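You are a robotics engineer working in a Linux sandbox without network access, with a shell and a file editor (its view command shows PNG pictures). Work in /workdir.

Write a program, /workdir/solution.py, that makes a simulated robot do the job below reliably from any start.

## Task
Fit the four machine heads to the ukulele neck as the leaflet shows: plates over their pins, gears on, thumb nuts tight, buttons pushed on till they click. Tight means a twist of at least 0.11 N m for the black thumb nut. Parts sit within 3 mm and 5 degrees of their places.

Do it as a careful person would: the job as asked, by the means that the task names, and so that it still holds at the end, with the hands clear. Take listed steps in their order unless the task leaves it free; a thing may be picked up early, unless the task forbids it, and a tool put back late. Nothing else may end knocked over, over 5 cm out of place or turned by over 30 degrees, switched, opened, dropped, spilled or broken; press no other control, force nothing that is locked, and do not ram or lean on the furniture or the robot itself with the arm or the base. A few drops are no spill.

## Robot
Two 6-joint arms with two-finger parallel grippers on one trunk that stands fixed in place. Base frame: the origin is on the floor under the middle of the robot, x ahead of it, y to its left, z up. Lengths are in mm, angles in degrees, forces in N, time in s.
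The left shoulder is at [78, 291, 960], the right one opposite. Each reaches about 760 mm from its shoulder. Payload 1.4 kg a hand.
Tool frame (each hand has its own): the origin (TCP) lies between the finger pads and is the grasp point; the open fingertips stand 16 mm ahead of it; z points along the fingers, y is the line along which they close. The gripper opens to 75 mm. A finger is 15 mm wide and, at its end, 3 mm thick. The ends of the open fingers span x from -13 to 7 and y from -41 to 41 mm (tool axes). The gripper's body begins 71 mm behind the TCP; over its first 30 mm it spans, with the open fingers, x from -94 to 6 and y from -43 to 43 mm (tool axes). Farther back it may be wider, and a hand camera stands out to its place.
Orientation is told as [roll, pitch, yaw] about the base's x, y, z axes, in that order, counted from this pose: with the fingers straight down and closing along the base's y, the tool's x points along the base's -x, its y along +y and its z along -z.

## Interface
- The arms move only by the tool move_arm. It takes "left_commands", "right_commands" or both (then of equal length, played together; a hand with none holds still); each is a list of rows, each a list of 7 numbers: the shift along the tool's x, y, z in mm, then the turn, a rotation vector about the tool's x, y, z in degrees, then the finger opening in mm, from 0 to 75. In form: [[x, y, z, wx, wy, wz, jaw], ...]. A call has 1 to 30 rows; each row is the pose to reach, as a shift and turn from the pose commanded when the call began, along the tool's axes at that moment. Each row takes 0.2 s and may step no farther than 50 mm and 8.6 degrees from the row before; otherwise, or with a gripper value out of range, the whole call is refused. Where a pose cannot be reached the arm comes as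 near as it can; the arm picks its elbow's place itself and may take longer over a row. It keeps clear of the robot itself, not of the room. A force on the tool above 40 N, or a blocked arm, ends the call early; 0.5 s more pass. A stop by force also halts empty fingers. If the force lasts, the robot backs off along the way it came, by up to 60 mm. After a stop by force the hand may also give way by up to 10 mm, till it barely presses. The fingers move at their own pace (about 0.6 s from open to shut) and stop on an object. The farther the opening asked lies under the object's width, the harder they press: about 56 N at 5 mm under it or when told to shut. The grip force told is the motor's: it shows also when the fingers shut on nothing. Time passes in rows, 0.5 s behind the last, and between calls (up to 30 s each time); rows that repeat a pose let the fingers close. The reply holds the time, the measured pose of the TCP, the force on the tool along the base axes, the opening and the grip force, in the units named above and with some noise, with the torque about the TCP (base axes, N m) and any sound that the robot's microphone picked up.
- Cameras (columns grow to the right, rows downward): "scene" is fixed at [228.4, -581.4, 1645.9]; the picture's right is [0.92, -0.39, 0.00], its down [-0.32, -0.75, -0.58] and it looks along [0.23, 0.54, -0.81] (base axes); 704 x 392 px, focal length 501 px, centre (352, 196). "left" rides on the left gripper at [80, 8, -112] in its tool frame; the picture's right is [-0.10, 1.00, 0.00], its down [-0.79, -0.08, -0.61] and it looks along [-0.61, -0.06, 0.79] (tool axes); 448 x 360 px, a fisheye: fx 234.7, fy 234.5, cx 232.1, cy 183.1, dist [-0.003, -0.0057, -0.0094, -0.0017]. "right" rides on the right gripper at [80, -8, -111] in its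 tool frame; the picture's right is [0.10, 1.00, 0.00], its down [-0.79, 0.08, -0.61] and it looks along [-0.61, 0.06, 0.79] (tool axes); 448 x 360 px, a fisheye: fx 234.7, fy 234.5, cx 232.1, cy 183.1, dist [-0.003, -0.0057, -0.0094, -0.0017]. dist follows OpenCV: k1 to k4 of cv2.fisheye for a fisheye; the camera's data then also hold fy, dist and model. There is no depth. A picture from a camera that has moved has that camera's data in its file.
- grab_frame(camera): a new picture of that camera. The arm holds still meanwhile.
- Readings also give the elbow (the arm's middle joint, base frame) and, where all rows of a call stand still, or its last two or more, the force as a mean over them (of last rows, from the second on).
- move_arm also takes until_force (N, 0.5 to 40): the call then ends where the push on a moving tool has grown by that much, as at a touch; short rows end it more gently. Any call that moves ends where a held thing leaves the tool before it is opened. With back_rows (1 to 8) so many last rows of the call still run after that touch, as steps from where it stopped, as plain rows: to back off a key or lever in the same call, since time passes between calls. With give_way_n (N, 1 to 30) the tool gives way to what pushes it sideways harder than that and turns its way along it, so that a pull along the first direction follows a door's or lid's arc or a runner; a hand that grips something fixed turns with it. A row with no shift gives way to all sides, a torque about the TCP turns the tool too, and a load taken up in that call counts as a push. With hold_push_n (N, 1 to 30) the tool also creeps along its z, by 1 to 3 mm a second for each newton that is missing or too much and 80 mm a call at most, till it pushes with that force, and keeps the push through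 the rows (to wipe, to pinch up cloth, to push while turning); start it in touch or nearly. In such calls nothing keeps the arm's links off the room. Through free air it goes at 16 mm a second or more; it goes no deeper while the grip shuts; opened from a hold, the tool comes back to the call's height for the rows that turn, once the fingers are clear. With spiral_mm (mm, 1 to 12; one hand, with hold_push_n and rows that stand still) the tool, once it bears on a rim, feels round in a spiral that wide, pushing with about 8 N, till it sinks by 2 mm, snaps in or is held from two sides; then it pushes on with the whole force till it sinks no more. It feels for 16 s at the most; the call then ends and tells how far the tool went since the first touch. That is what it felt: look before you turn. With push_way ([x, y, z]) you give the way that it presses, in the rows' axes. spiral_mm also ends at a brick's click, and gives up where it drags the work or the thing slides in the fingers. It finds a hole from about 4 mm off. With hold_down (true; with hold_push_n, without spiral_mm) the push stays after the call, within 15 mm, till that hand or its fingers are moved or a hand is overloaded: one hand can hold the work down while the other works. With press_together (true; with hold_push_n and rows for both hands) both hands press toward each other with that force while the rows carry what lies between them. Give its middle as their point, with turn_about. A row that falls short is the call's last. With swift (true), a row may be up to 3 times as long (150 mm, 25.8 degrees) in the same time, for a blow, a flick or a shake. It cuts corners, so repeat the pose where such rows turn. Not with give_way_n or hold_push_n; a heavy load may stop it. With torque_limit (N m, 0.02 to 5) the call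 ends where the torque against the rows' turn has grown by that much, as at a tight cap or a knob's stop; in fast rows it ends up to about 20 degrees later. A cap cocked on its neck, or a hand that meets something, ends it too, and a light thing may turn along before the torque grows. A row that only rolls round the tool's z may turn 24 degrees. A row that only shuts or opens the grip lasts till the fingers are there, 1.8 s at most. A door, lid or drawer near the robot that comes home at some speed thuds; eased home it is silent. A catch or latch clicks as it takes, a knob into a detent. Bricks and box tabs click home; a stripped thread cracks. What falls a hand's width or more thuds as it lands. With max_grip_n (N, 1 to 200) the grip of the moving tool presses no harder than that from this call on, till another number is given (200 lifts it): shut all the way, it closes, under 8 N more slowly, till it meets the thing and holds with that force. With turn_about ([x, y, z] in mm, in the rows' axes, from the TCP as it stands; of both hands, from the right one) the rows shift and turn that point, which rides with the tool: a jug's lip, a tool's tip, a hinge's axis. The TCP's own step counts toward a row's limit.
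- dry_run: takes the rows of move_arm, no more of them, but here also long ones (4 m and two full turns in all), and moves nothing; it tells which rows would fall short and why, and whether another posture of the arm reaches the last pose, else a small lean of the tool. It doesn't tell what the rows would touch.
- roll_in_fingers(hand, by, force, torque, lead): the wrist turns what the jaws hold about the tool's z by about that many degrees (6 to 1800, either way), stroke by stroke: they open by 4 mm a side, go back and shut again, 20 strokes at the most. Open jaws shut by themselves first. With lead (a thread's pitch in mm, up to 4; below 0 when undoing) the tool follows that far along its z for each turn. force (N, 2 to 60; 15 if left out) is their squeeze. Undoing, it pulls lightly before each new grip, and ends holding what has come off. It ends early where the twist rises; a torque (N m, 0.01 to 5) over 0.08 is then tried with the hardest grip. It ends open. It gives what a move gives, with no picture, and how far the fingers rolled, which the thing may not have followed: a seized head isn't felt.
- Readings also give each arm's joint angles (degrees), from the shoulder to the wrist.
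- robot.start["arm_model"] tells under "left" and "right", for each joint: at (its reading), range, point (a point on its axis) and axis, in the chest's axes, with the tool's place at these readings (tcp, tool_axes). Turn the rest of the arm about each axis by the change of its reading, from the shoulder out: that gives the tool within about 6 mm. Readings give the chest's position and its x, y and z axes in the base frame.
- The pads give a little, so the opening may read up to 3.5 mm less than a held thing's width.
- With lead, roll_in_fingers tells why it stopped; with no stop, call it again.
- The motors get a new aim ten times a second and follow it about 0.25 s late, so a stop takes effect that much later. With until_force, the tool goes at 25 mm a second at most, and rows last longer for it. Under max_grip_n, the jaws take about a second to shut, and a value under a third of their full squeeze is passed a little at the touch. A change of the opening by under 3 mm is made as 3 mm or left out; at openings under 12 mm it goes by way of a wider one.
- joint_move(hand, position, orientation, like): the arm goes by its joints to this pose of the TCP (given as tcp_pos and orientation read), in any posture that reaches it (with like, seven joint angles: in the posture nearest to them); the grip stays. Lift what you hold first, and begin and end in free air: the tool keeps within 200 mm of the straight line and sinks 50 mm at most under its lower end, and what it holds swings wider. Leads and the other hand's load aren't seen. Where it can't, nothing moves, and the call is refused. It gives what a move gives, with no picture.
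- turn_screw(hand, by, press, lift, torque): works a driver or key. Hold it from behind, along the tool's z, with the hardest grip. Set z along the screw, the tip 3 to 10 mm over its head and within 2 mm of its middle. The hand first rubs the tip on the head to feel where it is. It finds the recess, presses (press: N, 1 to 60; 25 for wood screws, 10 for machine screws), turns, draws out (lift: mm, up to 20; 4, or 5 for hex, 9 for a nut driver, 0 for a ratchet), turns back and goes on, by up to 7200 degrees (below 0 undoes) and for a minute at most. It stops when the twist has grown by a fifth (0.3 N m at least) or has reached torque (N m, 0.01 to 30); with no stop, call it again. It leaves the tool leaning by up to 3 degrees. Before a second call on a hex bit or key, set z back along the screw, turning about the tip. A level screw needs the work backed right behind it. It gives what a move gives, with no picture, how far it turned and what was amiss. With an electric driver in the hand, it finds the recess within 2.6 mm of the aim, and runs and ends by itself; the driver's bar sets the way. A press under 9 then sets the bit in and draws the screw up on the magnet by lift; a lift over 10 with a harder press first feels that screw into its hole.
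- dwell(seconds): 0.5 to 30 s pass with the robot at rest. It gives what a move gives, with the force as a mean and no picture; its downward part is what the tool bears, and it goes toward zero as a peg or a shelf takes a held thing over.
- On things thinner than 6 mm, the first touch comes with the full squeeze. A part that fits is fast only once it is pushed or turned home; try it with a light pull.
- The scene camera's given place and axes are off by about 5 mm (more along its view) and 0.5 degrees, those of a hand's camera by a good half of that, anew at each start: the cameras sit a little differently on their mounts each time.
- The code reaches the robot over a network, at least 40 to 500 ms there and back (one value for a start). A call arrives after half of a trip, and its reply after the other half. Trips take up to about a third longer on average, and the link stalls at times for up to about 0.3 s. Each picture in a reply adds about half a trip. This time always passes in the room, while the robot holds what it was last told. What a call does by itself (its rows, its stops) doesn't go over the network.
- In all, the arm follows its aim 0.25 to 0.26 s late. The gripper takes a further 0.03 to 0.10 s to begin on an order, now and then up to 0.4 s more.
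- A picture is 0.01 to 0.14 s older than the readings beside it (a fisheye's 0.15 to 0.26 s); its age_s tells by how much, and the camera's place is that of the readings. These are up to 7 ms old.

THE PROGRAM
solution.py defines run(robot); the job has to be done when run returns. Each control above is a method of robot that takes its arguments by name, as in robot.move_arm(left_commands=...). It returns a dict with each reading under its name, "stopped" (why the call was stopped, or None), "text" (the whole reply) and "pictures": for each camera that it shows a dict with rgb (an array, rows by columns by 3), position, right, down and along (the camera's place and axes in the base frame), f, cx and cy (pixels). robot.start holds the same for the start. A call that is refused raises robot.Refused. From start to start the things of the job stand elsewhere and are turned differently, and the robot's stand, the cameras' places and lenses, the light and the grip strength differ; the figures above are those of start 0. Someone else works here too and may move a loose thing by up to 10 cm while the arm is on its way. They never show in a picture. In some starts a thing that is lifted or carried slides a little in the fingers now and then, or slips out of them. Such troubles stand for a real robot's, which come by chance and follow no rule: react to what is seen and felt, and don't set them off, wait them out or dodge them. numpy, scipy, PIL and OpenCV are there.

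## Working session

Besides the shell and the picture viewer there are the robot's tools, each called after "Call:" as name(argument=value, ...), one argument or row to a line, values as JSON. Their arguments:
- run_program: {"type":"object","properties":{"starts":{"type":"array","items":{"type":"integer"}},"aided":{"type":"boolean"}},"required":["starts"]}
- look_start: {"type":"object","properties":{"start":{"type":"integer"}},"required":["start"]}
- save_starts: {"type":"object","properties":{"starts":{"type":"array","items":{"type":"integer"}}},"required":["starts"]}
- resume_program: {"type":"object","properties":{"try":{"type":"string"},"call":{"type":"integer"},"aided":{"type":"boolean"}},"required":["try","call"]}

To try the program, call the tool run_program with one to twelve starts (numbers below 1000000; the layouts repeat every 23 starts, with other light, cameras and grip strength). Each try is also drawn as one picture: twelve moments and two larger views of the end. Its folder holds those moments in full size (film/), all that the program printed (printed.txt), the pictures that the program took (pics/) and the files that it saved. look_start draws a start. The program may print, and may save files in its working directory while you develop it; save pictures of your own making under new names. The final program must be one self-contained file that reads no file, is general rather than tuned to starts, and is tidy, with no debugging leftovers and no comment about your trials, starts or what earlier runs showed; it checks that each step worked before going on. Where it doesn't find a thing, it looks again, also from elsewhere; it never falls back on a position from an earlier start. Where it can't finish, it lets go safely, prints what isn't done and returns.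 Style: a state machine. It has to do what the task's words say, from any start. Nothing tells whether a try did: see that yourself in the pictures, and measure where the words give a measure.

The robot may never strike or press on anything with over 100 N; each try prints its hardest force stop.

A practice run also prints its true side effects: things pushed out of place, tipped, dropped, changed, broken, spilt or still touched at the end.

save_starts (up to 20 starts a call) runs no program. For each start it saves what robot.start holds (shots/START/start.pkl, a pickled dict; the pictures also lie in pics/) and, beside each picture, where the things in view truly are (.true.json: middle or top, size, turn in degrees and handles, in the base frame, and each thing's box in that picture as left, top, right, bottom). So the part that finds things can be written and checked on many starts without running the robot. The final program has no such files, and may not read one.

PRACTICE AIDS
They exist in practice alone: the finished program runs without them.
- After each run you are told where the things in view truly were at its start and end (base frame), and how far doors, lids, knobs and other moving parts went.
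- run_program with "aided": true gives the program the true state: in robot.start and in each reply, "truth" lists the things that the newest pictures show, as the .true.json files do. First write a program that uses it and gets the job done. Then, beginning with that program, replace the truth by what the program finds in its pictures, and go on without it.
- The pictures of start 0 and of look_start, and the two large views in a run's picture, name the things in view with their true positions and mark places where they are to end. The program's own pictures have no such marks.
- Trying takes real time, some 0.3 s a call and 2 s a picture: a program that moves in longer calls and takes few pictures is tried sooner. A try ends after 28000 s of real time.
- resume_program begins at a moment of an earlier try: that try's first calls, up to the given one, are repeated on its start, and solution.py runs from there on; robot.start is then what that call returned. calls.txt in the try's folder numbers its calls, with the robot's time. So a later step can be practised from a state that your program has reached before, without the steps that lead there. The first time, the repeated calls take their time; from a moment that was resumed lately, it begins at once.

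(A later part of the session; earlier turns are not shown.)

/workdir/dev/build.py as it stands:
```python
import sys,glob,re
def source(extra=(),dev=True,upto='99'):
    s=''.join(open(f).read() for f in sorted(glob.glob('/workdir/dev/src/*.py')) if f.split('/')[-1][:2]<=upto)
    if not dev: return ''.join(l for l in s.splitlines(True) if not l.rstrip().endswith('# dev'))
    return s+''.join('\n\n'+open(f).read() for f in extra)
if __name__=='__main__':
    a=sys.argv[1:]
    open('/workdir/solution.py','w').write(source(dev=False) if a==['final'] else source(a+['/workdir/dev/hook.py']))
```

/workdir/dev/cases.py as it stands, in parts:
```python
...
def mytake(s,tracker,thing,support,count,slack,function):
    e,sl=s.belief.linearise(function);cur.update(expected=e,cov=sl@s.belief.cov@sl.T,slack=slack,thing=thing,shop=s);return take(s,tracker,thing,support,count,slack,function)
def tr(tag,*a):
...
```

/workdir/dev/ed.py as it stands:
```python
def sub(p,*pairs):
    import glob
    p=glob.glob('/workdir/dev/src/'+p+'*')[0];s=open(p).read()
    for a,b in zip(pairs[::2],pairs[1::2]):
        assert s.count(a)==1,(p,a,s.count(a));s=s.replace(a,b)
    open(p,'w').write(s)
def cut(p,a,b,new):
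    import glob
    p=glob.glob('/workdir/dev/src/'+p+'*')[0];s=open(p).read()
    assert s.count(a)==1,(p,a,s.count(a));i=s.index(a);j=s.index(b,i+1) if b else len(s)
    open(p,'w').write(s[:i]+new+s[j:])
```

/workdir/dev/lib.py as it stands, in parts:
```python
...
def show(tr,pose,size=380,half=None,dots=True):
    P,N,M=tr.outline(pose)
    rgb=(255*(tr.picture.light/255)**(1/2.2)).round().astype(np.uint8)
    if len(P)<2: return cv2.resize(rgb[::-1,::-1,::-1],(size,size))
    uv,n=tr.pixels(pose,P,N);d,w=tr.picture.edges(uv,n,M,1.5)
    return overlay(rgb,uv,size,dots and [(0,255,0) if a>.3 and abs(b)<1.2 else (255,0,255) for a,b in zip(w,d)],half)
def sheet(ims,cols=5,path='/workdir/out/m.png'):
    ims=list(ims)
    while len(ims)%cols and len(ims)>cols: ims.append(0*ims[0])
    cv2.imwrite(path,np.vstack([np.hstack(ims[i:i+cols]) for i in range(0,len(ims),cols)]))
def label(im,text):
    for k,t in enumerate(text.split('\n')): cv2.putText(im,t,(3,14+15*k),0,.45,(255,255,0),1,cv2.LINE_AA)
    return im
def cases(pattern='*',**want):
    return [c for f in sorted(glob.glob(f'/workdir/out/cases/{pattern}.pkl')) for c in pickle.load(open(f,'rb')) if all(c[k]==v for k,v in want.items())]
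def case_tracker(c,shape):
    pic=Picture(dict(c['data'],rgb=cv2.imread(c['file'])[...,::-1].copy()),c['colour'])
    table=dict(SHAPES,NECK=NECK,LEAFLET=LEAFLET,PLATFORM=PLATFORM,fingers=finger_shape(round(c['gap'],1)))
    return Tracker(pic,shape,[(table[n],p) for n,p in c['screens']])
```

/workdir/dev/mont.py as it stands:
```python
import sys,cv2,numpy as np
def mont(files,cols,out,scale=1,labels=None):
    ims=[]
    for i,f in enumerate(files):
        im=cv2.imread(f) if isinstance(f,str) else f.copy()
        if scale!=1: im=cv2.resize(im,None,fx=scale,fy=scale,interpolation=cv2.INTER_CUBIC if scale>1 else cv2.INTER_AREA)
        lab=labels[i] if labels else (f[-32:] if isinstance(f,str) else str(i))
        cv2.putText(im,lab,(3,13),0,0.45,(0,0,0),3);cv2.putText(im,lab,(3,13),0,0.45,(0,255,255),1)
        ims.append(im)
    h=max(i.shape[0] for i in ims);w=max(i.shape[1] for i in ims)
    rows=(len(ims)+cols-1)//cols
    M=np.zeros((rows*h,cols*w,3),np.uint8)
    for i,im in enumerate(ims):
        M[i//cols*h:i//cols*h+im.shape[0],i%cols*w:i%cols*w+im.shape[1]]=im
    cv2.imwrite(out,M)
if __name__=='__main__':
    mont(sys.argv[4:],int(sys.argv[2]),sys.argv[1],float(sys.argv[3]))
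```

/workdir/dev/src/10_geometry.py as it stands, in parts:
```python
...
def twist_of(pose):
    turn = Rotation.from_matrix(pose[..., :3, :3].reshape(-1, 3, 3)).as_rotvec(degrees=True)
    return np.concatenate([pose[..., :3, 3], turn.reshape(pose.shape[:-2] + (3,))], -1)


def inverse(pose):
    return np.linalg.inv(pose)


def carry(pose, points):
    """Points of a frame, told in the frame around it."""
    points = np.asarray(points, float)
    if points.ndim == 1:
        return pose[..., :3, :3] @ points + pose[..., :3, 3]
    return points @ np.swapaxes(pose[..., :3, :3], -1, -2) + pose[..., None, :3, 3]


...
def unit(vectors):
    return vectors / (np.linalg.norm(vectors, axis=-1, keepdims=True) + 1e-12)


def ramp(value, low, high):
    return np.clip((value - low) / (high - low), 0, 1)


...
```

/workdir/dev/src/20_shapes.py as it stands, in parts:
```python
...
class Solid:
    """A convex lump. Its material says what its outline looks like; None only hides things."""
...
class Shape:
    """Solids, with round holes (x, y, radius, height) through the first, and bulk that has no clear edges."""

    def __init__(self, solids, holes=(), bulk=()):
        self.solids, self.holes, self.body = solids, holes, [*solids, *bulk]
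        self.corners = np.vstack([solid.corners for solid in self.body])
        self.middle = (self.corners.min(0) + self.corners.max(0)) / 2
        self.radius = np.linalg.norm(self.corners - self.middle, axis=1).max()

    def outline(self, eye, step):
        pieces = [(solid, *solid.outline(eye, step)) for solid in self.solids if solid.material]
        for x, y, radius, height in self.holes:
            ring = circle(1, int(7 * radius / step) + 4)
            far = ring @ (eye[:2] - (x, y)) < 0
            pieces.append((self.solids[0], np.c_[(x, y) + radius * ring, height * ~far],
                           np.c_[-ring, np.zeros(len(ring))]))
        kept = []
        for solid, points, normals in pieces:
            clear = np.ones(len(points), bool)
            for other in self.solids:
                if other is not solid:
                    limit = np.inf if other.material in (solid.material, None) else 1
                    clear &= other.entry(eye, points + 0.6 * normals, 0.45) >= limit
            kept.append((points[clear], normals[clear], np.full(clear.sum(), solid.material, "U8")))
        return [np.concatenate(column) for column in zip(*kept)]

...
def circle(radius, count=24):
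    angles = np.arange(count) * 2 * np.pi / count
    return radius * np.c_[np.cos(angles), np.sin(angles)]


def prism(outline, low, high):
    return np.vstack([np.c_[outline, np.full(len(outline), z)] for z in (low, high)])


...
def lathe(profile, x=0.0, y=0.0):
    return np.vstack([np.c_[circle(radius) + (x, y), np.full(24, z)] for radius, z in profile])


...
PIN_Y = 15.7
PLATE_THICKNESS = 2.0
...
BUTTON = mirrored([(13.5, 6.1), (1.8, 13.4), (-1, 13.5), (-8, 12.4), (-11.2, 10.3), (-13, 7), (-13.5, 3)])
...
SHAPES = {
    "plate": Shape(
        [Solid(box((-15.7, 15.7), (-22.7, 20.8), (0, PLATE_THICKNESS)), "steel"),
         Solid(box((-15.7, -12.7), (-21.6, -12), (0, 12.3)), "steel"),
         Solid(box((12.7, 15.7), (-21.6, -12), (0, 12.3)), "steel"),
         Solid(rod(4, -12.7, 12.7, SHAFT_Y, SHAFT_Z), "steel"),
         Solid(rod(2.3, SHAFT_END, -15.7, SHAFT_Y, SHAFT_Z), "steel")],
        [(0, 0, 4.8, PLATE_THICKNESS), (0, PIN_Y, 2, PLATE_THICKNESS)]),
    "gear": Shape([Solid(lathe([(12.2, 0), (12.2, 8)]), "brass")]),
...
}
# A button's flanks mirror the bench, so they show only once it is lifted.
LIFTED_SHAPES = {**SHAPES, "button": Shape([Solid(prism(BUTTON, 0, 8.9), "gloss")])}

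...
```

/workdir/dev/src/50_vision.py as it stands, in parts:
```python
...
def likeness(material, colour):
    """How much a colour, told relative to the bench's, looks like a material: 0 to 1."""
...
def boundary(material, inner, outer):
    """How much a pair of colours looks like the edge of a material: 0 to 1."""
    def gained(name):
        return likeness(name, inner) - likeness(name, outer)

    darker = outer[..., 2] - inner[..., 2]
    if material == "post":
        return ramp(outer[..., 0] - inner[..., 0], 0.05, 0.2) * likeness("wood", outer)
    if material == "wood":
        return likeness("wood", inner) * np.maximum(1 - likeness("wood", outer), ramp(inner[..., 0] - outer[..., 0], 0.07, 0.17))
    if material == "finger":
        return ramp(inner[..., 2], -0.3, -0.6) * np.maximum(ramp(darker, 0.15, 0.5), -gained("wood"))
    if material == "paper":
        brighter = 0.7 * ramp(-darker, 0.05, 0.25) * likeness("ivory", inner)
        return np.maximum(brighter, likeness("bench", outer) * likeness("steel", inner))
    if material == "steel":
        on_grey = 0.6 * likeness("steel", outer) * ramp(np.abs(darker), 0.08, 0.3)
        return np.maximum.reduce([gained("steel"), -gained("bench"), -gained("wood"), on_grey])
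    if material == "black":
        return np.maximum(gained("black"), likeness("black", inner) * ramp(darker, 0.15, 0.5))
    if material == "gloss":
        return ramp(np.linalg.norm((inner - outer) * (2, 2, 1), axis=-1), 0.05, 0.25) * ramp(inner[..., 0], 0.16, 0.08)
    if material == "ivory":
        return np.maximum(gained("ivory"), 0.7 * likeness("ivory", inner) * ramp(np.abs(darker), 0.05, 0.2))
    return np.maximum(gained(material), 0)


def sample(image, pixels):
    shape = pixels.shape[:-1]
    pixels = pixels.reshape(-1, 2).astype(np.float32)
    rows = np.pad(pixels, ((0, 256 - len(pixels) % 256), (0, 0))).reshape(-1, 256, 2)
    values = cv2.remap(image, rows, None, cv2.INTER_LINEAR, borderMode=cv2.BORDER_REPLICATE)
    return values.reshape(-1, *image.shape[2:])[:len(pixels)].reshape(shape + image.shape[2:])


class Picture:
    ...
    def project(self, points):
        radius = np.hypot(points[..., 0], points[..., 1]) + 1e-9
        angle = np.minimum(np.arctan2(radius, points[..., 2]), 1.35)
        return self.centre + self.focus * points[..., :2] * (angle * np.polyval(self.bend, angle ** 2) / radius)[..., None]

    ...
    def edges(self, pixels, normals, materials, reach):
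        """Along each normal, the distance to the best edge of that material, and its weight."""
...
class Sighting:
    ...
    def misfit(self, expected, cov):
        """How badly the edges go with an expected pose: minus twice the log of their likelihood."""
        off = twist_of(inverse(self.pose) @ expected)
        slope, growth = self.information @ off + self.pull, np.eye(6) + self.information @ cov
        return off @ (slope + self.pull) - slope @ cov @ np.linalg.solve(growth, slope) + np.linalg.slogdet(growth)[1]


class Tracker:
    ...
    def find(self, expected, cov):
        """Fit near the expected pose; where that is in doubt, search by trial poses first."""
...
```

View /workdir/out/m.png

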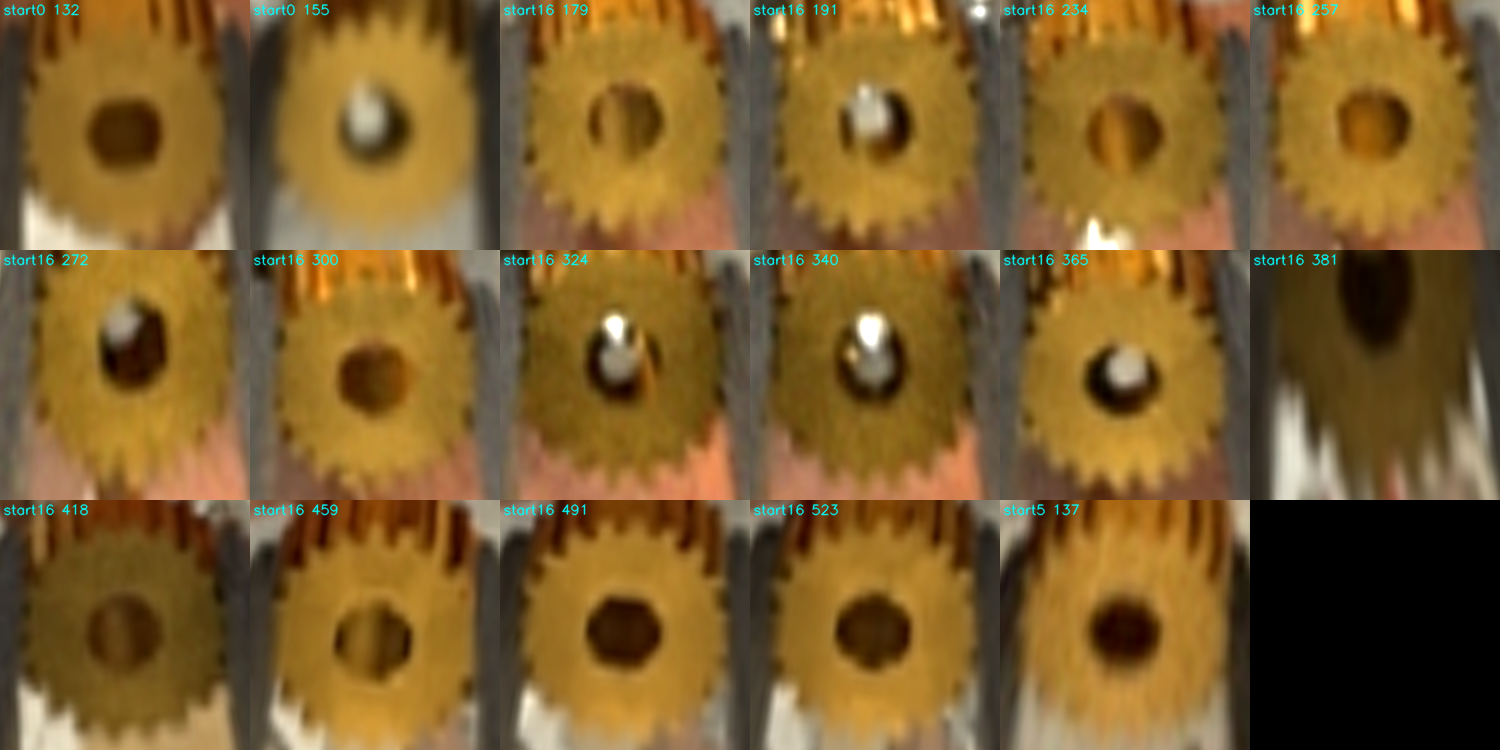

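```bash
cd /workdir; cp -r dev/src bak/src_021; cat > dev/t5.py <<'E'
from ed import *
sub('20','''    """Solids, with round holes (x, y, radius, height) through the first, and bulk that has no clear edges."""''',
'''    """Solids, with round holes (x, y, radius) through the first, and bulk that has no clear edges."""''',
'''        for x, y, radius, height in self.holes:
            ring = circle(1, int(7 * radius / step) + 4)
            far = ring @ (eye[:2] - (x, y)) < 0
            pieces.append((self.solids[0], np.c_[(x, y) + radius * ring, height * ~far],
                           np.c_[-ring, np.zeros(len(ring))]))
''','''        for x, y, radius in self.holes:
            ring, levels = circle(1, int(7 * radius / step) + 4), self.solids[0].corners[:, 2]
            rim = np.where(ring @ (eye[:2] - (x, y)) < 0, levels.min(), levels.max())
            pieces.append((self.solids[0], np.c_[(x, y) + radius * ring, rim], np.c_[-ring, np.zeros(len(ring))]))
''','[(0, 0, 4.8, PLATE_THICKNESS), (0, PIN_Y, 2, PLATE_THICKNESS)]','[(0, 0, 4.8), (0, PIN_Y, 2)]',
'''# A button's flanks mirror the bench, so they show only once it is lifted.
LIFTED_SHAPES = {**SHAPES, "button": Shape([Solid(prism(BUTTON, 0, 8.9), "gloss")])}''',
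'''# Flanks mirror what is round them: a button's show only off the bench, and a gear's only on it.
LIFTED_SHAPES = {
    **SHAPES,
    "gear": Shape([Solid(lathe([(12, 7.9), (12, 8)]), "face")], [(0, 0, 4.2)]),
    "button": Shape([Solid(prism(BUTTON, 0, 8.9), "gloss")]),
}''')
sub('50','''    if material == "gloss":
        return ramp(np.linalg.norm((inner - outer) * (2, 2, 1), axis=-1), 0.05, 0.25) * ramp(inner[..., 0], 0.16, 0.08)
''','''    if material in ("gloss", "face"):
        change = ramp(np.linalg.norm((inner - outer) * (2, 2, 1), axis=-1), 0.05, 0.25)
        return change * (ramp(inner[..., 0], 0.16, 0.08) if material == "gloss" else likeness("brass", inner))
''')
E
python3 dev/t5.py; cat > dev/t6.py <<'E'
from lib import *
C=cases(kind='gear',where='hand');ims=[];last=-99
for c in C:
    first=c['call']-last>12 or c['call']<last;last=c['call']
    if not first and c['call'] not in(155,191): continue
    t=case_tracker(c,LIFTED_SHAPES['gear']);e=c['expected'];g=t.find(e,c['cov']);wide=c['cov']+np.diag(c['slack']**2);o=t.find(e,wide)
    print(c['run'],c['call'],f'{g.support:.2f} {g.snugness:.2f}',twist_of(inverse(e)@g.pose),f'| {o.support:.2f} {o.snugness:.2f}',twist_of(inverse(e)@o.pose),f"{o.misfit(e,c['cov'])-o.misfit(e,wide):.1f}")
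    ims.append(label(show(t,o.pose,300,half=36),f"{c['run']} {c['call']}"))
sheet(ims[:15])
E
python3 dev/t6.py
```

```text
021_start0 132 0.92 0.66 [ 0.7  -0.1   0.41 -0.31  0.09  0.  ] | 0.94 0.69 [ 0.8  -0.29  0.4  -1.79  0.11 -0.  ] -7.1
021_start0 150 0.96 0.76 [ 0.99 -0.05  0.65  0.04 -0.38 -0.  ] | 1.00 0.78 [ 1.85 -0.14  0.16 -0.5  -1.45  0.01] -6.3
021_start0 155 0.91 0.60 [-0.04 -0.01  0.32  0.05  0.16 -0.  ] | 0.96 0.68 [ 0.09  0.02  0.47  0.23 -0.01 -0.01] -9.0
021_start16 173 0.78 0.52 [ 0.72  0.    0.29  0.13 -0.18  0.  ] | 0.84 0.58 [ 1.39  0.08 -0.17  0.62 -1.15 -0.  ] -7.7
021_start16 191 0.84 0.54 [-0.02 -0.02  0.03 -0.32  0.28 -0.  ] | 0.88 0.53 [-0.36 -0.24  0.13 -1.83  1.12 -0.02] -11.2
021_start16 217 0.96 0.69 [ 0.5  -0.01  0.13 -0.26  0.59 -0.01] | 0.98 0.70 [ 0.6  -0.21 -0.02 -1.62  0.95 -0.01] -7.9
021_start16 234 0.88 0.60 [ 0.9  -0.06  0.37  0.5  -0.1   0.02] | 0.90 0.64 [ 0.65  0.21  0.75  2.98 -0.7  -0.01] -3.6
021_start16 255 0.85 0.53 [ 0.47  0.05  0.24  0.1  -0.17  0.  ] | 0.85 0.55 [ 0.11  0.06  0.67  0.66 -0.49  0.  ] -8.6
021_start16 298 0.88 0.55 [ 0.71 -0.13  0.32  0.26 -0.32  0.01] | 0.88 0.60 [ 0.4   0.03  0.7   2.12 -1.57  0.  ] -4.6
021_start16 319 0.90 0.51 [ 0.54  0.23  0.19 -0.24  0.05 -0.01] | 0.88 0.51 [ 0.37  0.13  0.43 -0.96  0.2  -0.  ] -8.2
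021_start16 360 0.88 0.54 [ 1.72 -0.06  0.53  0.15  0.82  0.02] | 0.86 0.62 [0.56 0.01 1.61 1.29 3.49 0.01] 3.3
021_start16 402 0.96 0.64 [ 0.69 -0.06  0.17  0.1   0.59  0.01] | 0.98 0.66 [ 0.24 -0.04  0.58  0.79  1.7   0.01] -7.6
021_start16 418 0.98 0.68 [ 0.9  -0.15  0.28  0.35  0.12  0.02] | 0.98 0.69 [ 0.8  -0.02  0.45  1.69  0.15  0.  ] -7.0
021_start16 441 0.96 0.63 [ 1.07 -0.03  0.39  0.2   0.3   0.01] | 0.96 0.65 [0.5  0.03 0.9  1.56 1.78 0.02] -4.9
021_start16 459 0.98 0.68 [ 1.31 -0.1   0.75 -0.17 -0.33 -0.03] | 1.00 0.70 [ 0.75 -0.15  1.36 -0.99 -0.64 -0.01] -2.9
021_start16 475 0.98 0.67 [ 1.04 -0.01  0.38 -0.13  0.54 -0.02] | 0.94 0.68 [ 1.08 -0.15  0.3  -1.03  1.39  0.  ] -5.7
021_start16 491 1.00 0.69 [ 0.66 -0.04  0.39  0.24 -0.16 -0.  ] | 0.98 0.72 [ 0.09  0.1   0.92  1.09 -0.42 -0.01] -8.0
021_start16 507 0.96 0.73 [ 0.82 -0.08  0.39  0.14 -0.   -0.  ] | 0.96 0.72 [ 0.96 -0.07  0.32  0.5  -0.14  0.  ] -8.4
021_start16 523 0.98 0.70 [ 0.66 -0.07  0.3  -0.09  0.1   0.  ] | 0.98 0.70 [ 0.47 -0.11  0.48 -0.51  0.17  0.01] -9.1
021_start5 119 0.91 0.65 [ 0.27  0.01  0.29 -0.22 -0.46 -0.  ] | 0.84 0.64 [-0.89  0.09  1.45  0.74 -1.88 -0.  ] -4.3
021_start5 137 0.98 0.72 [ 0.54 -0.05  0.35 -0.04 -0.35 -0.  ] | 1.00 0.73 [ 0.81 -0.09  0.24 -0.36 -0.82 -0.01] -9.4
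```

View /workdir/out/m.png

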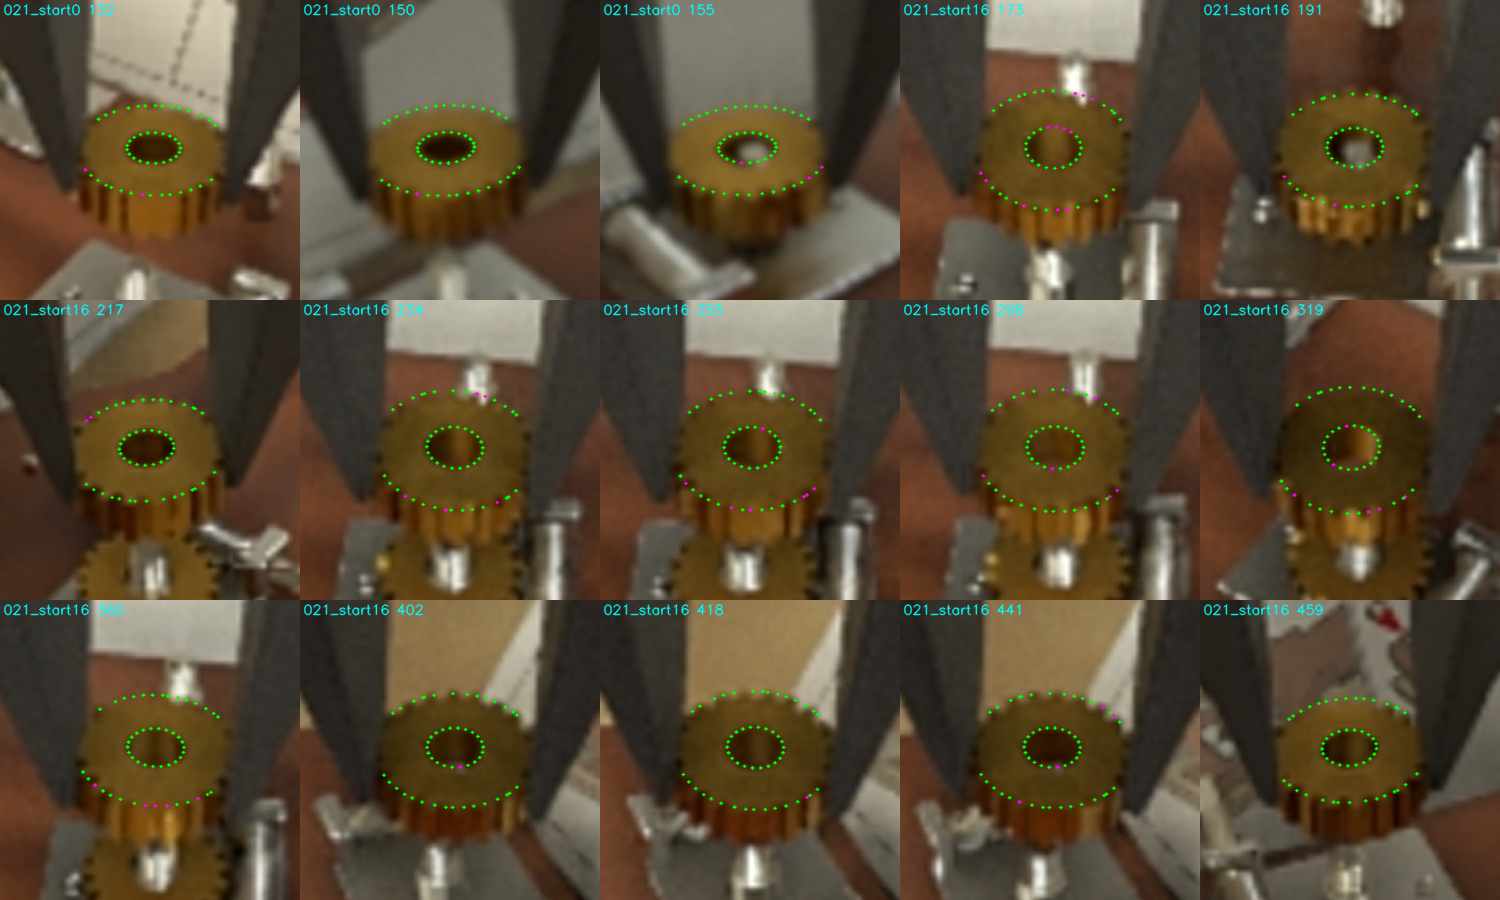

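```bash
cd /workdir; cat > dev/t6.py <<'E'
from lib import *
ims=[]
for where in('bench','neck'):
  R=[]
  for c in cases(kind='gear',where=where):
    t=case_tracker(c,LIFTED_SHAPES['gear']);e=c['expected'];wide=c['cov']+np.diag(c['slack']**2);o=t.find(e,wide);g=t.find(e,c['cov'])
    d=carry(inverse(o.pose),(0,0,0))*1.;d[2]=0;way=unit(d)
    off=twist_of(inverse(c['pose'])@o.pose);R.append([o.support,c['support'],off[:3]@way,off[2],np.linalg.norm(e[:3,3])])
    if where=='neck': print(c['run'],c['call'],f'{g.support:.2f} {o.support:.2f}',twist_of(inverse(e)@g.pose),twist_of(inverse(e)@o.pose))
    if len(R)%6==1: ims.append(label(show(t,o.pose,300,half=36),f"{c['run']} {c['call']}"))
  R=np.array(R);print(where,len(R),R.mean(0),R.std(0),R.min(0))
sheet(ims[:10])
for kind in('plate','nut','button'):
  for where in('hand','neck'):
    C=cases(kind=kind,where=where,shaft=False);print(kind,where,len(C),'shifted',[(c['run'][9:],c['call']) for c in C if c['shifted'] and c['good']],'bad',sum(not c['good'] for c in C),np.percentile([c['support'] for c in C],[10,50]))
E
python3 dev/t6.py
```

```text
bench 39 [  0.9    0.82  -0.47  -0.07 171.82] [0.13 0.12 0.91 0.27 8.93] [  0.17   0.23  -1.59  -0.79 155.13]
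021_start0 139 0.70 0.71 [ 0.14  0.44  0.04  0.05 -0.07 -0.02] [ 0.63  0.38 -0.02 -1.77 -2.87  0.03]
021_start0 161 0.80 0.80 [ 0.21 -0.54  0.18  0.31  0.11 -0.03] [ 0.13 -0.3   0.1   2.77  0.75  0.  ]
021_start16 199 0.67 0.80 [ 1.29  0.45  0.88 -0.18  0.19  0.03] [-0.65  0.66  2.96 -4.76 -0.27  0.07]
021_start16 202 0.81 0.75 [ 1.63  0.04 -1.67 -0.63 -2.13 -0.06] [ 0.47 -1.02  0.06  1.89  1.66  0.02]
021_start5 126 0.79 0.70 [ 0.06 -0.03  0.02  0.07 -0.03  0.  ] [-1.07  0.45  1.51  1.81  0.76 -0.01]
021_start5 144 0.77 0.85 [ 0.16 -0.89  0.33  0.23 -0.04 -0.04] [ 0.55 -1.63 -0.57 -1.56  1.94 -0.  ]
neck 6 [  0.77   0.76   0.09   0.39 164.02] [0.05 0.04 0.72 0.61 5.7 ] [  0.7    0.71  -1.01  -0.09 156.28]
plate hand 36 shifted [('0', 63), ('0', 114)] bad 0 [0.75 0.89]
plate neck 9 shifted [('5', 108)] bad 0 [0.61 0.83]
nut hand 8 shifted [] bad 0 [0.83 0.91]
nut neck 44 shifted [('0', 337), ('0', 377), ('0', 391), ('0', 412)] bad 6 [0.19 0.91]
button hand 69 shifted [('0', 509), ('0', 536), ('0', 541), ('0', 560), ('0', 647), ('0', 651), ('0', 653), ('0', 690), ('0', 695), ('0', 982), ('0', 984)] bad 0 [0.74 0.9 ]
button neck 4 shifted [('0', 638)] bad 0 [0.99 1.  ]
```

View /workdir/out/m.png

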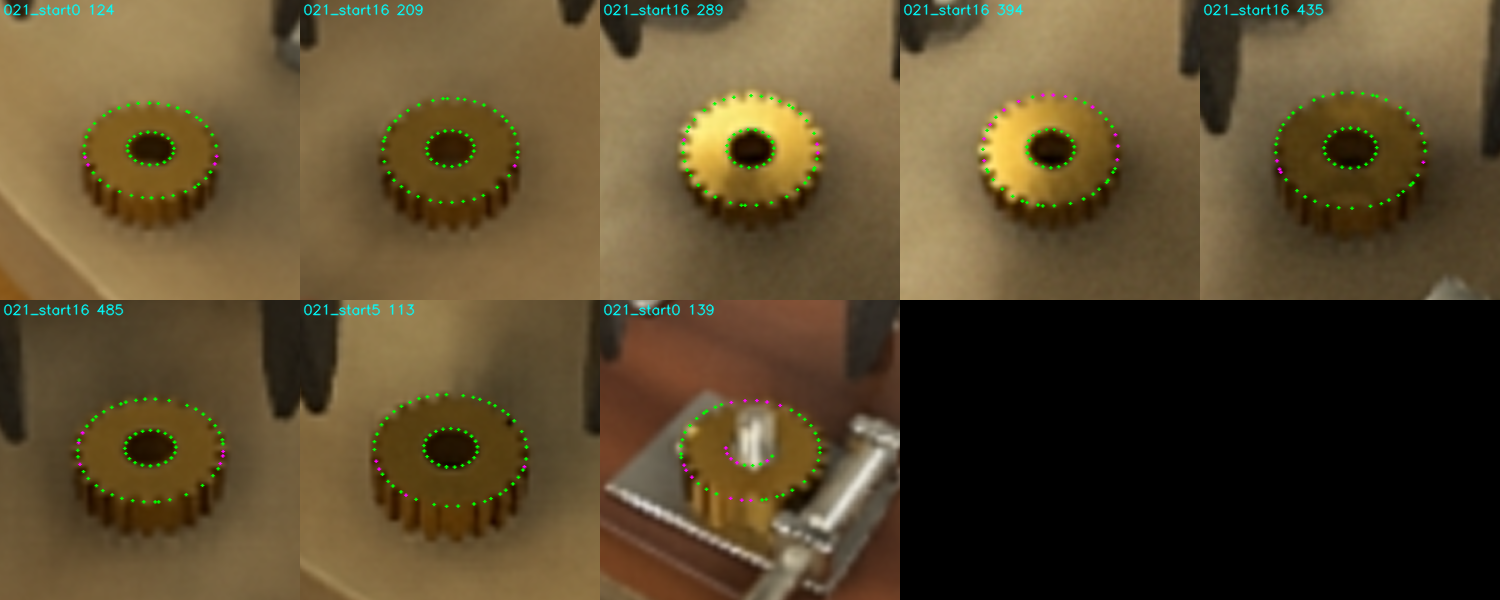

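```bash
cd /workdir; cat > dev/t6.py <<'E'
from lib import *
ims=[]
for c in cases(kind='gear',where='bench'):
    if c['support']<.5:
        t=case_tracker(c,LIFTED_SHAPES['gear']);ims.append(label(show(t,c['expected'],300,half=36,dots=False),f"{c['run']} {c['call']}"));print(sample(t.picture.colour,t.picture.project(carry(c['expected'],np.c_[circle(8,6),[8]*6]))))
for kind,calls in(('plate',(63,114)),('button',(509,536,560,647,690))):
  for c in cases('021_start0',kind=kind,where='hand'):
    if c['call'] in calls:
        t=case_tracker(c,LIFTED_SHAPES[kind]);e=c['expected'];g=t.find(e,c['cov']);wide=c['cov']+np.diag(c['slack']**2);o=t.find(e,wide)
        print(c['call'],f'{g.support:.2f} {g.snugness:.2f}',twist_of(inverse(e)@g.pose),f'| {o.support:.2f} {o.snugness:.2f}',twist_of(inverse(e)@o.pose),f"{o.misfit(e,c['cov'])-o.misfit(e,wide):.1f}")
        h=60 if kind=='plate' else 40
        ims+=[label(show(t,e,300,half=h),f"{c['call']} expected"),label(show(t,o.pose,300,half=h),"wide")]
sheet(ims[:15])
E
python3 dev/t6.py
```

```text
[[-0.16 -0.36  0.67]
 [-0.17 -0.36  0.67]
 [-0.16 -0.26  0.67]
 [-0.16 -0.05  0.67]
 [-0.16  0.09  0.66]
 [-0.16 -0.26  0.67]]
63 0.78 0.35 [-1.08 -1.38 -2.23 -5.74  1.58 -0.64] | 0.85 0.54 [ 0.26 -1.13 -2.99 -9.19  1.42  0.2 ] 113.4
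114 0.41 0.24 [ 2.05 -0.92 -1.09 -1.03  0.68 -3.59] | 0.74 0.59 [ 1.32 -1.53 -2.52 -7.76 -0.2  -1.61] 79.2
509 1.00 0.71 [ 2.07 -0.23  0.93 -0.12  0.91  0.44] | 1.00 0.80 [ 0.16 -0.04  2.42 -1.31  4.56 -1.15] 11.1
536 0.46 0.27 [ 0.18 -0.01 -0.09 -0.03  0.08  0.1 ] | 0.96 0.86 [-0.16  0.05 -1.67  1.59 12.59  0.32] 198.6
560 0.84 0.46 [ 0.21 -0.12  0.24 -0.09  0.63  0.26] | 0.96 0.81 [-1.64 -0.01  2.06 -1.83  6.23 -1.84] 20.8
647 0.91 0.59 [-0.2   0.01 -0.28 -0.05  1.48 -1.29] | 0.98 0.81 [-1.26 -0.12  0.17  0.24  7.14  0.32] 13.0
690 0.74 0.55 [ 0.23 -0.11 -0.12  0.32 -0.38 -0.09] | 0.73 0.50 [ 1.65 -0.13  1.91  2.94  6.53  3.39] 30.0
```

View /workdir/out/m.png

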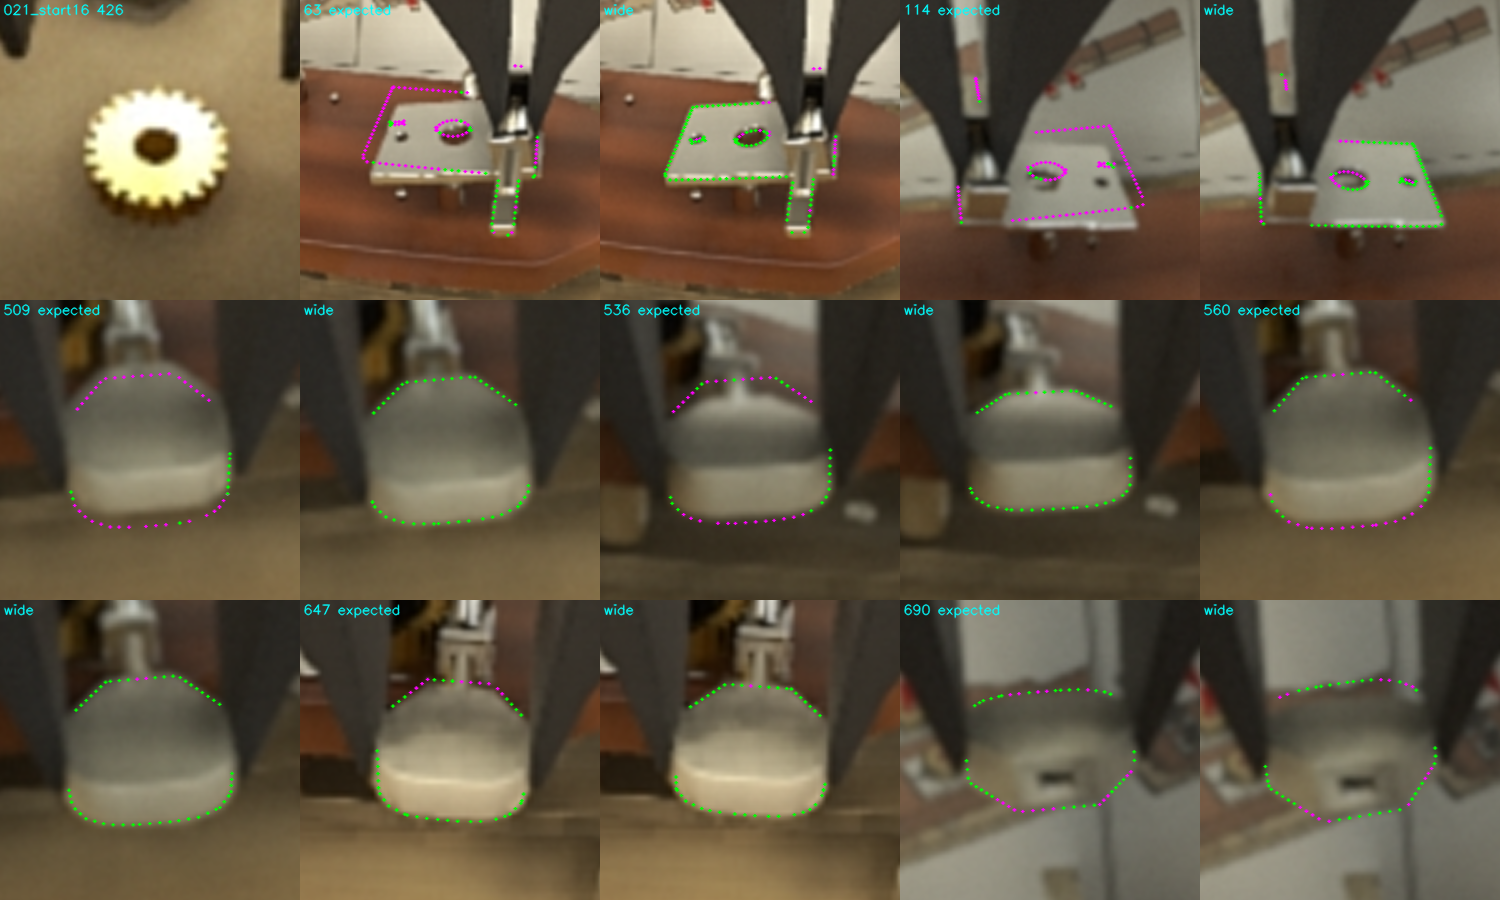

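```bash
cd /workdir; awk '/PLAN button 1/{f=1} f' runs/021_start0/notes.txt | grep -v "see neck\|STATE\|touch\|confirm\|see plate\|SHAFT" | sed -n '4,14p;22,100p' | sed 's/  */ /g; s/ t=[0-9]*//' | cut -c1-120
```

```text
[505] pick off [ 0.66 0.48 -0.57 -0.06 0.12 -0.03]
[506] gap 25.9 54.8
[509] see button* ok sup 1.00 n 45 sur 1.2 [ 0.16 -0.04 2.42 -1.31 4.56 -1.15]
[509] line up True [ 0.98 -0.78 15.41 -1.26 4.63 -1.23] [1.45 0.48 1.1 1.11 1.17 1.41]
[511] see button ok sup 0.98 n 48 sur 0.9 [-0.57 0.07 0.44 0.8 0.49 0.59]
[511] line up True [-0.6 0.87 1.15 0.8 0.7 0.65] [1.22 0.55 0.92 0.76 0.83 0.9 ]
[512] see button ok sup 0.98 n 48 sur 0.5 [-0.23 0.03 0.16 0.27 0.11 0.13]
[513] BUTTON -6.3 1.5 [-11.49 1.6 -2.01 0.31 1.24 -0.14] [-2.3 1.5 -0.7]
[514] SEEK [-11.71 1.8 -1.48 0.34 0.73 -0.06]
[515] BUTTON -6.3 1.5 [-11.44 2.32 -2.28 0.51 1.25 -0.17] [-2.6 0.7 0.3]
[516] SEEK [-11.21 1.93 -1.86 0.33 0.73 -0.06]
[524] BUTTON -6.3 1.5 [-11.47 1.81 -2.19 0.57 1.13 -0.19] [-3.1 -0.4 -0.6]
[525] BUTTON -14.3 0 [-14.42 0.6 -0.33 0.09 0.15 0.13] [-0.4 0.4 -0.1]
[526] see button ok sup 0.94 n 47 sur 0.4 [-0.08 0. 0.05 0.19 -0.03 -0.03]
[527] BUTTON -6.3 1.5 [-4.95 -0.13 1.8 -0.19 -0.16 0.18] [-1.8 0.3 0.6]
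[528] BUTTON -2 2 [-4.22 0.09 1.83 0.2 0.33 0.02] [-2.2 -0.3 0.6]
[529] PUSH 13 [-4.22 -0.02 1.66 -0.09 0.12 0.02] None None
[530] PUSH 18 [-3.93 -0.19 1.74 -0.2 0.01 -0.02] None None
[531] PUSH 24 [-3.47 0.08 1.45 -0.1 0.01 0.02] None None
[532] BUTTON -6.47 -2.5 [-6.5 -4.54 1.74 -0.85 -0.06 -0.36] [ 3. -0.3 0.3]
[532] TROUBLE the button has not clicked
[536] see button* ok sup 0.96 n 47 sur 1.8 [-0.16 0.05 -1.67 1.59 12.59 0.32]
[537] TROUBLE the left arm ended early: stopped in row 24 (left hand): the arm was blocked; the commanded pose is now th
[541] see button* ok sup 0.95 n 44 sur 1.6 [ 1.3 -0.25 -1.13 0.63 10.63 -2.67]
[542] TROUBLE the left arm ended early: stopped in row 10 (left hand): the held thing left the tool; the commanded pose 
[548] PLAN button 1 [364.6 120.65 742.94] left 0.0 15.0 True 6.01 [474.06 -32.23 790.24] -0.08
[550] see button ok sup 1.00 n 48 sur 0.5 [ 0.87 -0.3 0.21 -0.01 0.03 0.54]
[552] see button ok sup 1.00 n 53 sur 0.5 [-0.32 -0.04 0.07 -0.01 0.07 0.21]
[554] pick off [-0.46 -0.32 -0.15 0.07 -0.17 -0.01]
[555] gap 25.9 56.0
[558] see button ok sup 0.96 n 51 sur 1.6 [-0.83 0.07 -0.01 -0.37 -0.68 -0.52]
[558] line up True [-0.49 -0.6 12.39 -0.54 -0.86 -0.6 ] [0.75 0.47 0.66 0.71 0.71 0.93]
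[560] see button* ok sup 0.96 n 50 sur 1.5 [-1.64 -0.01 2.06 -1.83 6.23 -1.84]
[560] line up True [-1.15 -1.01 10.9 -2.16 5.9 -2.13] [1.39 0.47 1.03 1.01 1.07 1.32]
[562] see button ok sup 0.98 n 51 sur 1.0 [-0.92 0.01 0.71 -0.11 0.73 -0.32]
[562] line up True [-1.88 -1.74 9.87 -0.39 0.58 -0.55] [1.16 0.52 0.85 0.74 0.76 0.97]
[564] see button ok sup 0.90 n 50 sur 0.6 [-0.47 0.01 0.3 -0.17 0.27 -0.17]
[564] line up True [-1.59 -1.82 9.87 -0.54 0.07 -0.51] [1.03 0.51 0.77 0.62 0.64 0.82]
[566] see button ok sup 0.92 n 51 sur 1.0 [-0.37 0.02 0.21 -0.24 -0.07 -0.18]
[567] BUTTON -6.3 1.5 [-3.44 -4.11 11.58 -1.02 -0.94 -0.33] [-1.5 1.7 1.9]
[568] BUTTON -14.3 0 [-5.05 -6.22 11.57 -1.5 -2.26 0.1 ] [-0.9 0. 2.5]
[570] SEEK [-0.38 -4.7 12.07 -1.32 -2.13 -0.13]
[571] BUTTON -6.3 1.5 [ 0.78 -5. 12.14 -1.22 -1.79 -0.06] [-0.7 -0.5 4.1]
[572] BUTTON -14.3 0 [-3.29 -7.24 12.06 -1.74 -2.7 0.27] [ 0.2 -0.5 3.1]
[574] SEEK [ 0.91 -4.63 11.89 -1.29 -2.2 -0.02]
[575] BUTTON -6.3 1.5 [ 1.35 -4.83 11.98 -1.43 -1.9 -0.13] [-1.4 -0.5 2.6]
[576] BUTTON -14.3 0 [-3.22 -6.4 12.01 -1.46 -2.55 0.2 ] [ 0.2 -0.2 2.3]
[577] BUTTON -14.3 0 [-4.12 -6.1 11.78 -1.57 -2.66 0.06] [ 0.7 -0.1 3.1]
[578] see button ok sup 0.92 n 50 sur 0.8 [-0.04 -0.02 -0. -0.13 -0.19 0.33]
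[579] BUTTON -6.3 1.5 [-1.46 -3.17 11.69 -0.78 -1.34 -0.11] [-1. 0.9 1.8]
[580] BUTTON -14.3 0 [-4.2 -6.25 11.9 -1.5 -2.34 0.24] [-0.3 -0.3 1.3]
[582] SEEK [ 0.55 -4.13 12.35 -1.11 -2.07 0.09]
[583] BUTTON -6.3 1.5 [ 0.94 -4.07 12.13 -0.95 -1.75 -0.01] [-1.7 0. 3.1]
[584] BUTTON -14.3 0 [-2.61 -6.76 12.04 -1.68 -2.74 0.15] [-0.7 0.7 1. ]
[586] SEEK [ 2.06 -4.27 12.55 -1.4 -2.51 0.16]
[587] BUTTON -6.3 1.5 [ 2.59 -4.03 12.21 -1.23 -2.07 0.06] [-0.8 -0.3 2.6]
[588] BUTTON -14.3 0 [-2.63 -6.45 11.7 -1.67 -2.86 0.34] [-0.4 -0.1 1.4]
[589] BUTTON -14.3 0 [-4.15 -5.44 11.45 -1.12 -2.39 0.19] [-0.8 0.8 0.8]
[590] see button ok sup 0.90 n 50 sur 0.5 [-0.04 -0.03 0.01 -0.09 -0.07 0.08]
[591] BUTTON -6.3 1.5 [-1.13 -2.8 11.95 -0.7 -1.34 -0.13] [-1.7 0.3 2.2]
[592] BUTTON -14.3 0 [-4. -5.72 11.81 -1.51 -2.57 0.28] [-0.6 0.1 2.3]
[594] SEEK [ 0.52 -3.46 12.15 -1.25 -2.1 0.1 ]
[595] BUTTON -6.3 1.5 [ 0.85 -3.81 12.18 -1.08 -1.64 -0.1 ] [-1. 0.3 3.6]
[596] BUTTON -14.3 0 [-3.59 -5.12 11.48 -1.41 -2.53 0.31] [-1.1 1.1 2.4]
[598] SEEK [ 0.91 -3.14 12.04 -1.15 -2.17 0.12]
[599] BUTTON -6.3 1.5 [ 1.11 -3.24 11.92 -0.87 -1.83 0.06] [-0.6 0.2 2.6]
[600] BUTTON -14.3 0 [-3.03 -5.65 11.59 -1.41 -2.62 0.3 ] [0. 0. 2.3]
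[601] BUTTON -14.3 0 [-4.28 -5.4 11.42 -1.32 -2.5 0.24] [-0.3 1.2 0.9]
[602] see button ok sup 0.92 n 50 sur 0.6 [ 0. -0.03 -0.01 0. -0.11 0.05]
[603] BUTTON -6.3 1.5 [-1.27 -2.3 12.08 -0.58 -1.27 0.07] [-1.3 -0.2 2. ]
[604] BUTTON -14.3 0 [-4. -5.16 11.6 -1.4 -2.59 0.37] [-0.1 -0.1 1.7]
[606] SEEK [ 3.97 -4.7 12.48 -1.56 -2.78 0.37]
[607] BUTTON -6.3 1.5 [ 4.68 -3.97 12.58 -1.2 -2.65 0.33] [-0.2 0.7 4.3]
[608] BUTTON -14.3 0 [-6.54 -3.9 8.76 -0.87 -2.11 0.11] [ 0.4 -0.4 2.7]
[610] SEEK [ 5.64 -2.43 10.32 -1.07 -2.93 0.64]
[611] BUTTON -6.3 1.5 [ 4.07 -1.96 9.82 -0.75 -2.39 0.32] [-0.2 0. 2.7]
[612] BUTTON -14.3 0 [-5.45 -2.92 8.55 -0.66 -2.07 0.28] [0.1 0.2 2.4]
[612] TROUBLE the button's socket does not find the shaft
[616] see button ok sup 0.96 n 50 sur 0.9 [ 0.03 -0.02 0.03 0.15 -0.02 0.17]
[617] set down at 3.12 [-0.6 -1. 3.6]
[619] PLAN button 1 [426.41 26.56 743.56] left 0.0 20.0 True 6.77 [473.86 -32.13 790.86] -0.09
[621] see button ok sup 1.00 n 49 sur 1.6 [ 2.81 0.66 0.68 -0.06 -0.1 2.25]
[623] see button ok sup 1.00 n 53 sur 0.6 [ 0.33 0.34 -0.02 0.01 0.03 0.2 ]
[625] pick off [-0.2 -0.88 -0.26 0.11 -0.08 0.07]
[626] gap 25.9 55.9
[629] see button ok sup 0.92 n 50 sur 2.3 [ 0.54 -0.18 0.26 0.07 1.56 1.14]
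[629] line up True [ 0.34 0.27 12.01 0.07 1.66 1.09] [0.8 0.49 0.62 0.65 0.67 1.02]
[631] see button ok sup 0.96 n 50 sur 1.1 [-0.09 0. -0.03 -0.1 0.73 -0.05]
[631] line up True [ 0.34 1.2 -0.44 0.06 0.88 0.04] [0.79 0.52 0.58 0.55 0.58 0.81]
[632] see button ok sup 0.98 n 50 sur 0.8 [-0.1 0.01 0.03 -0.12 0.43 -0.14]
```

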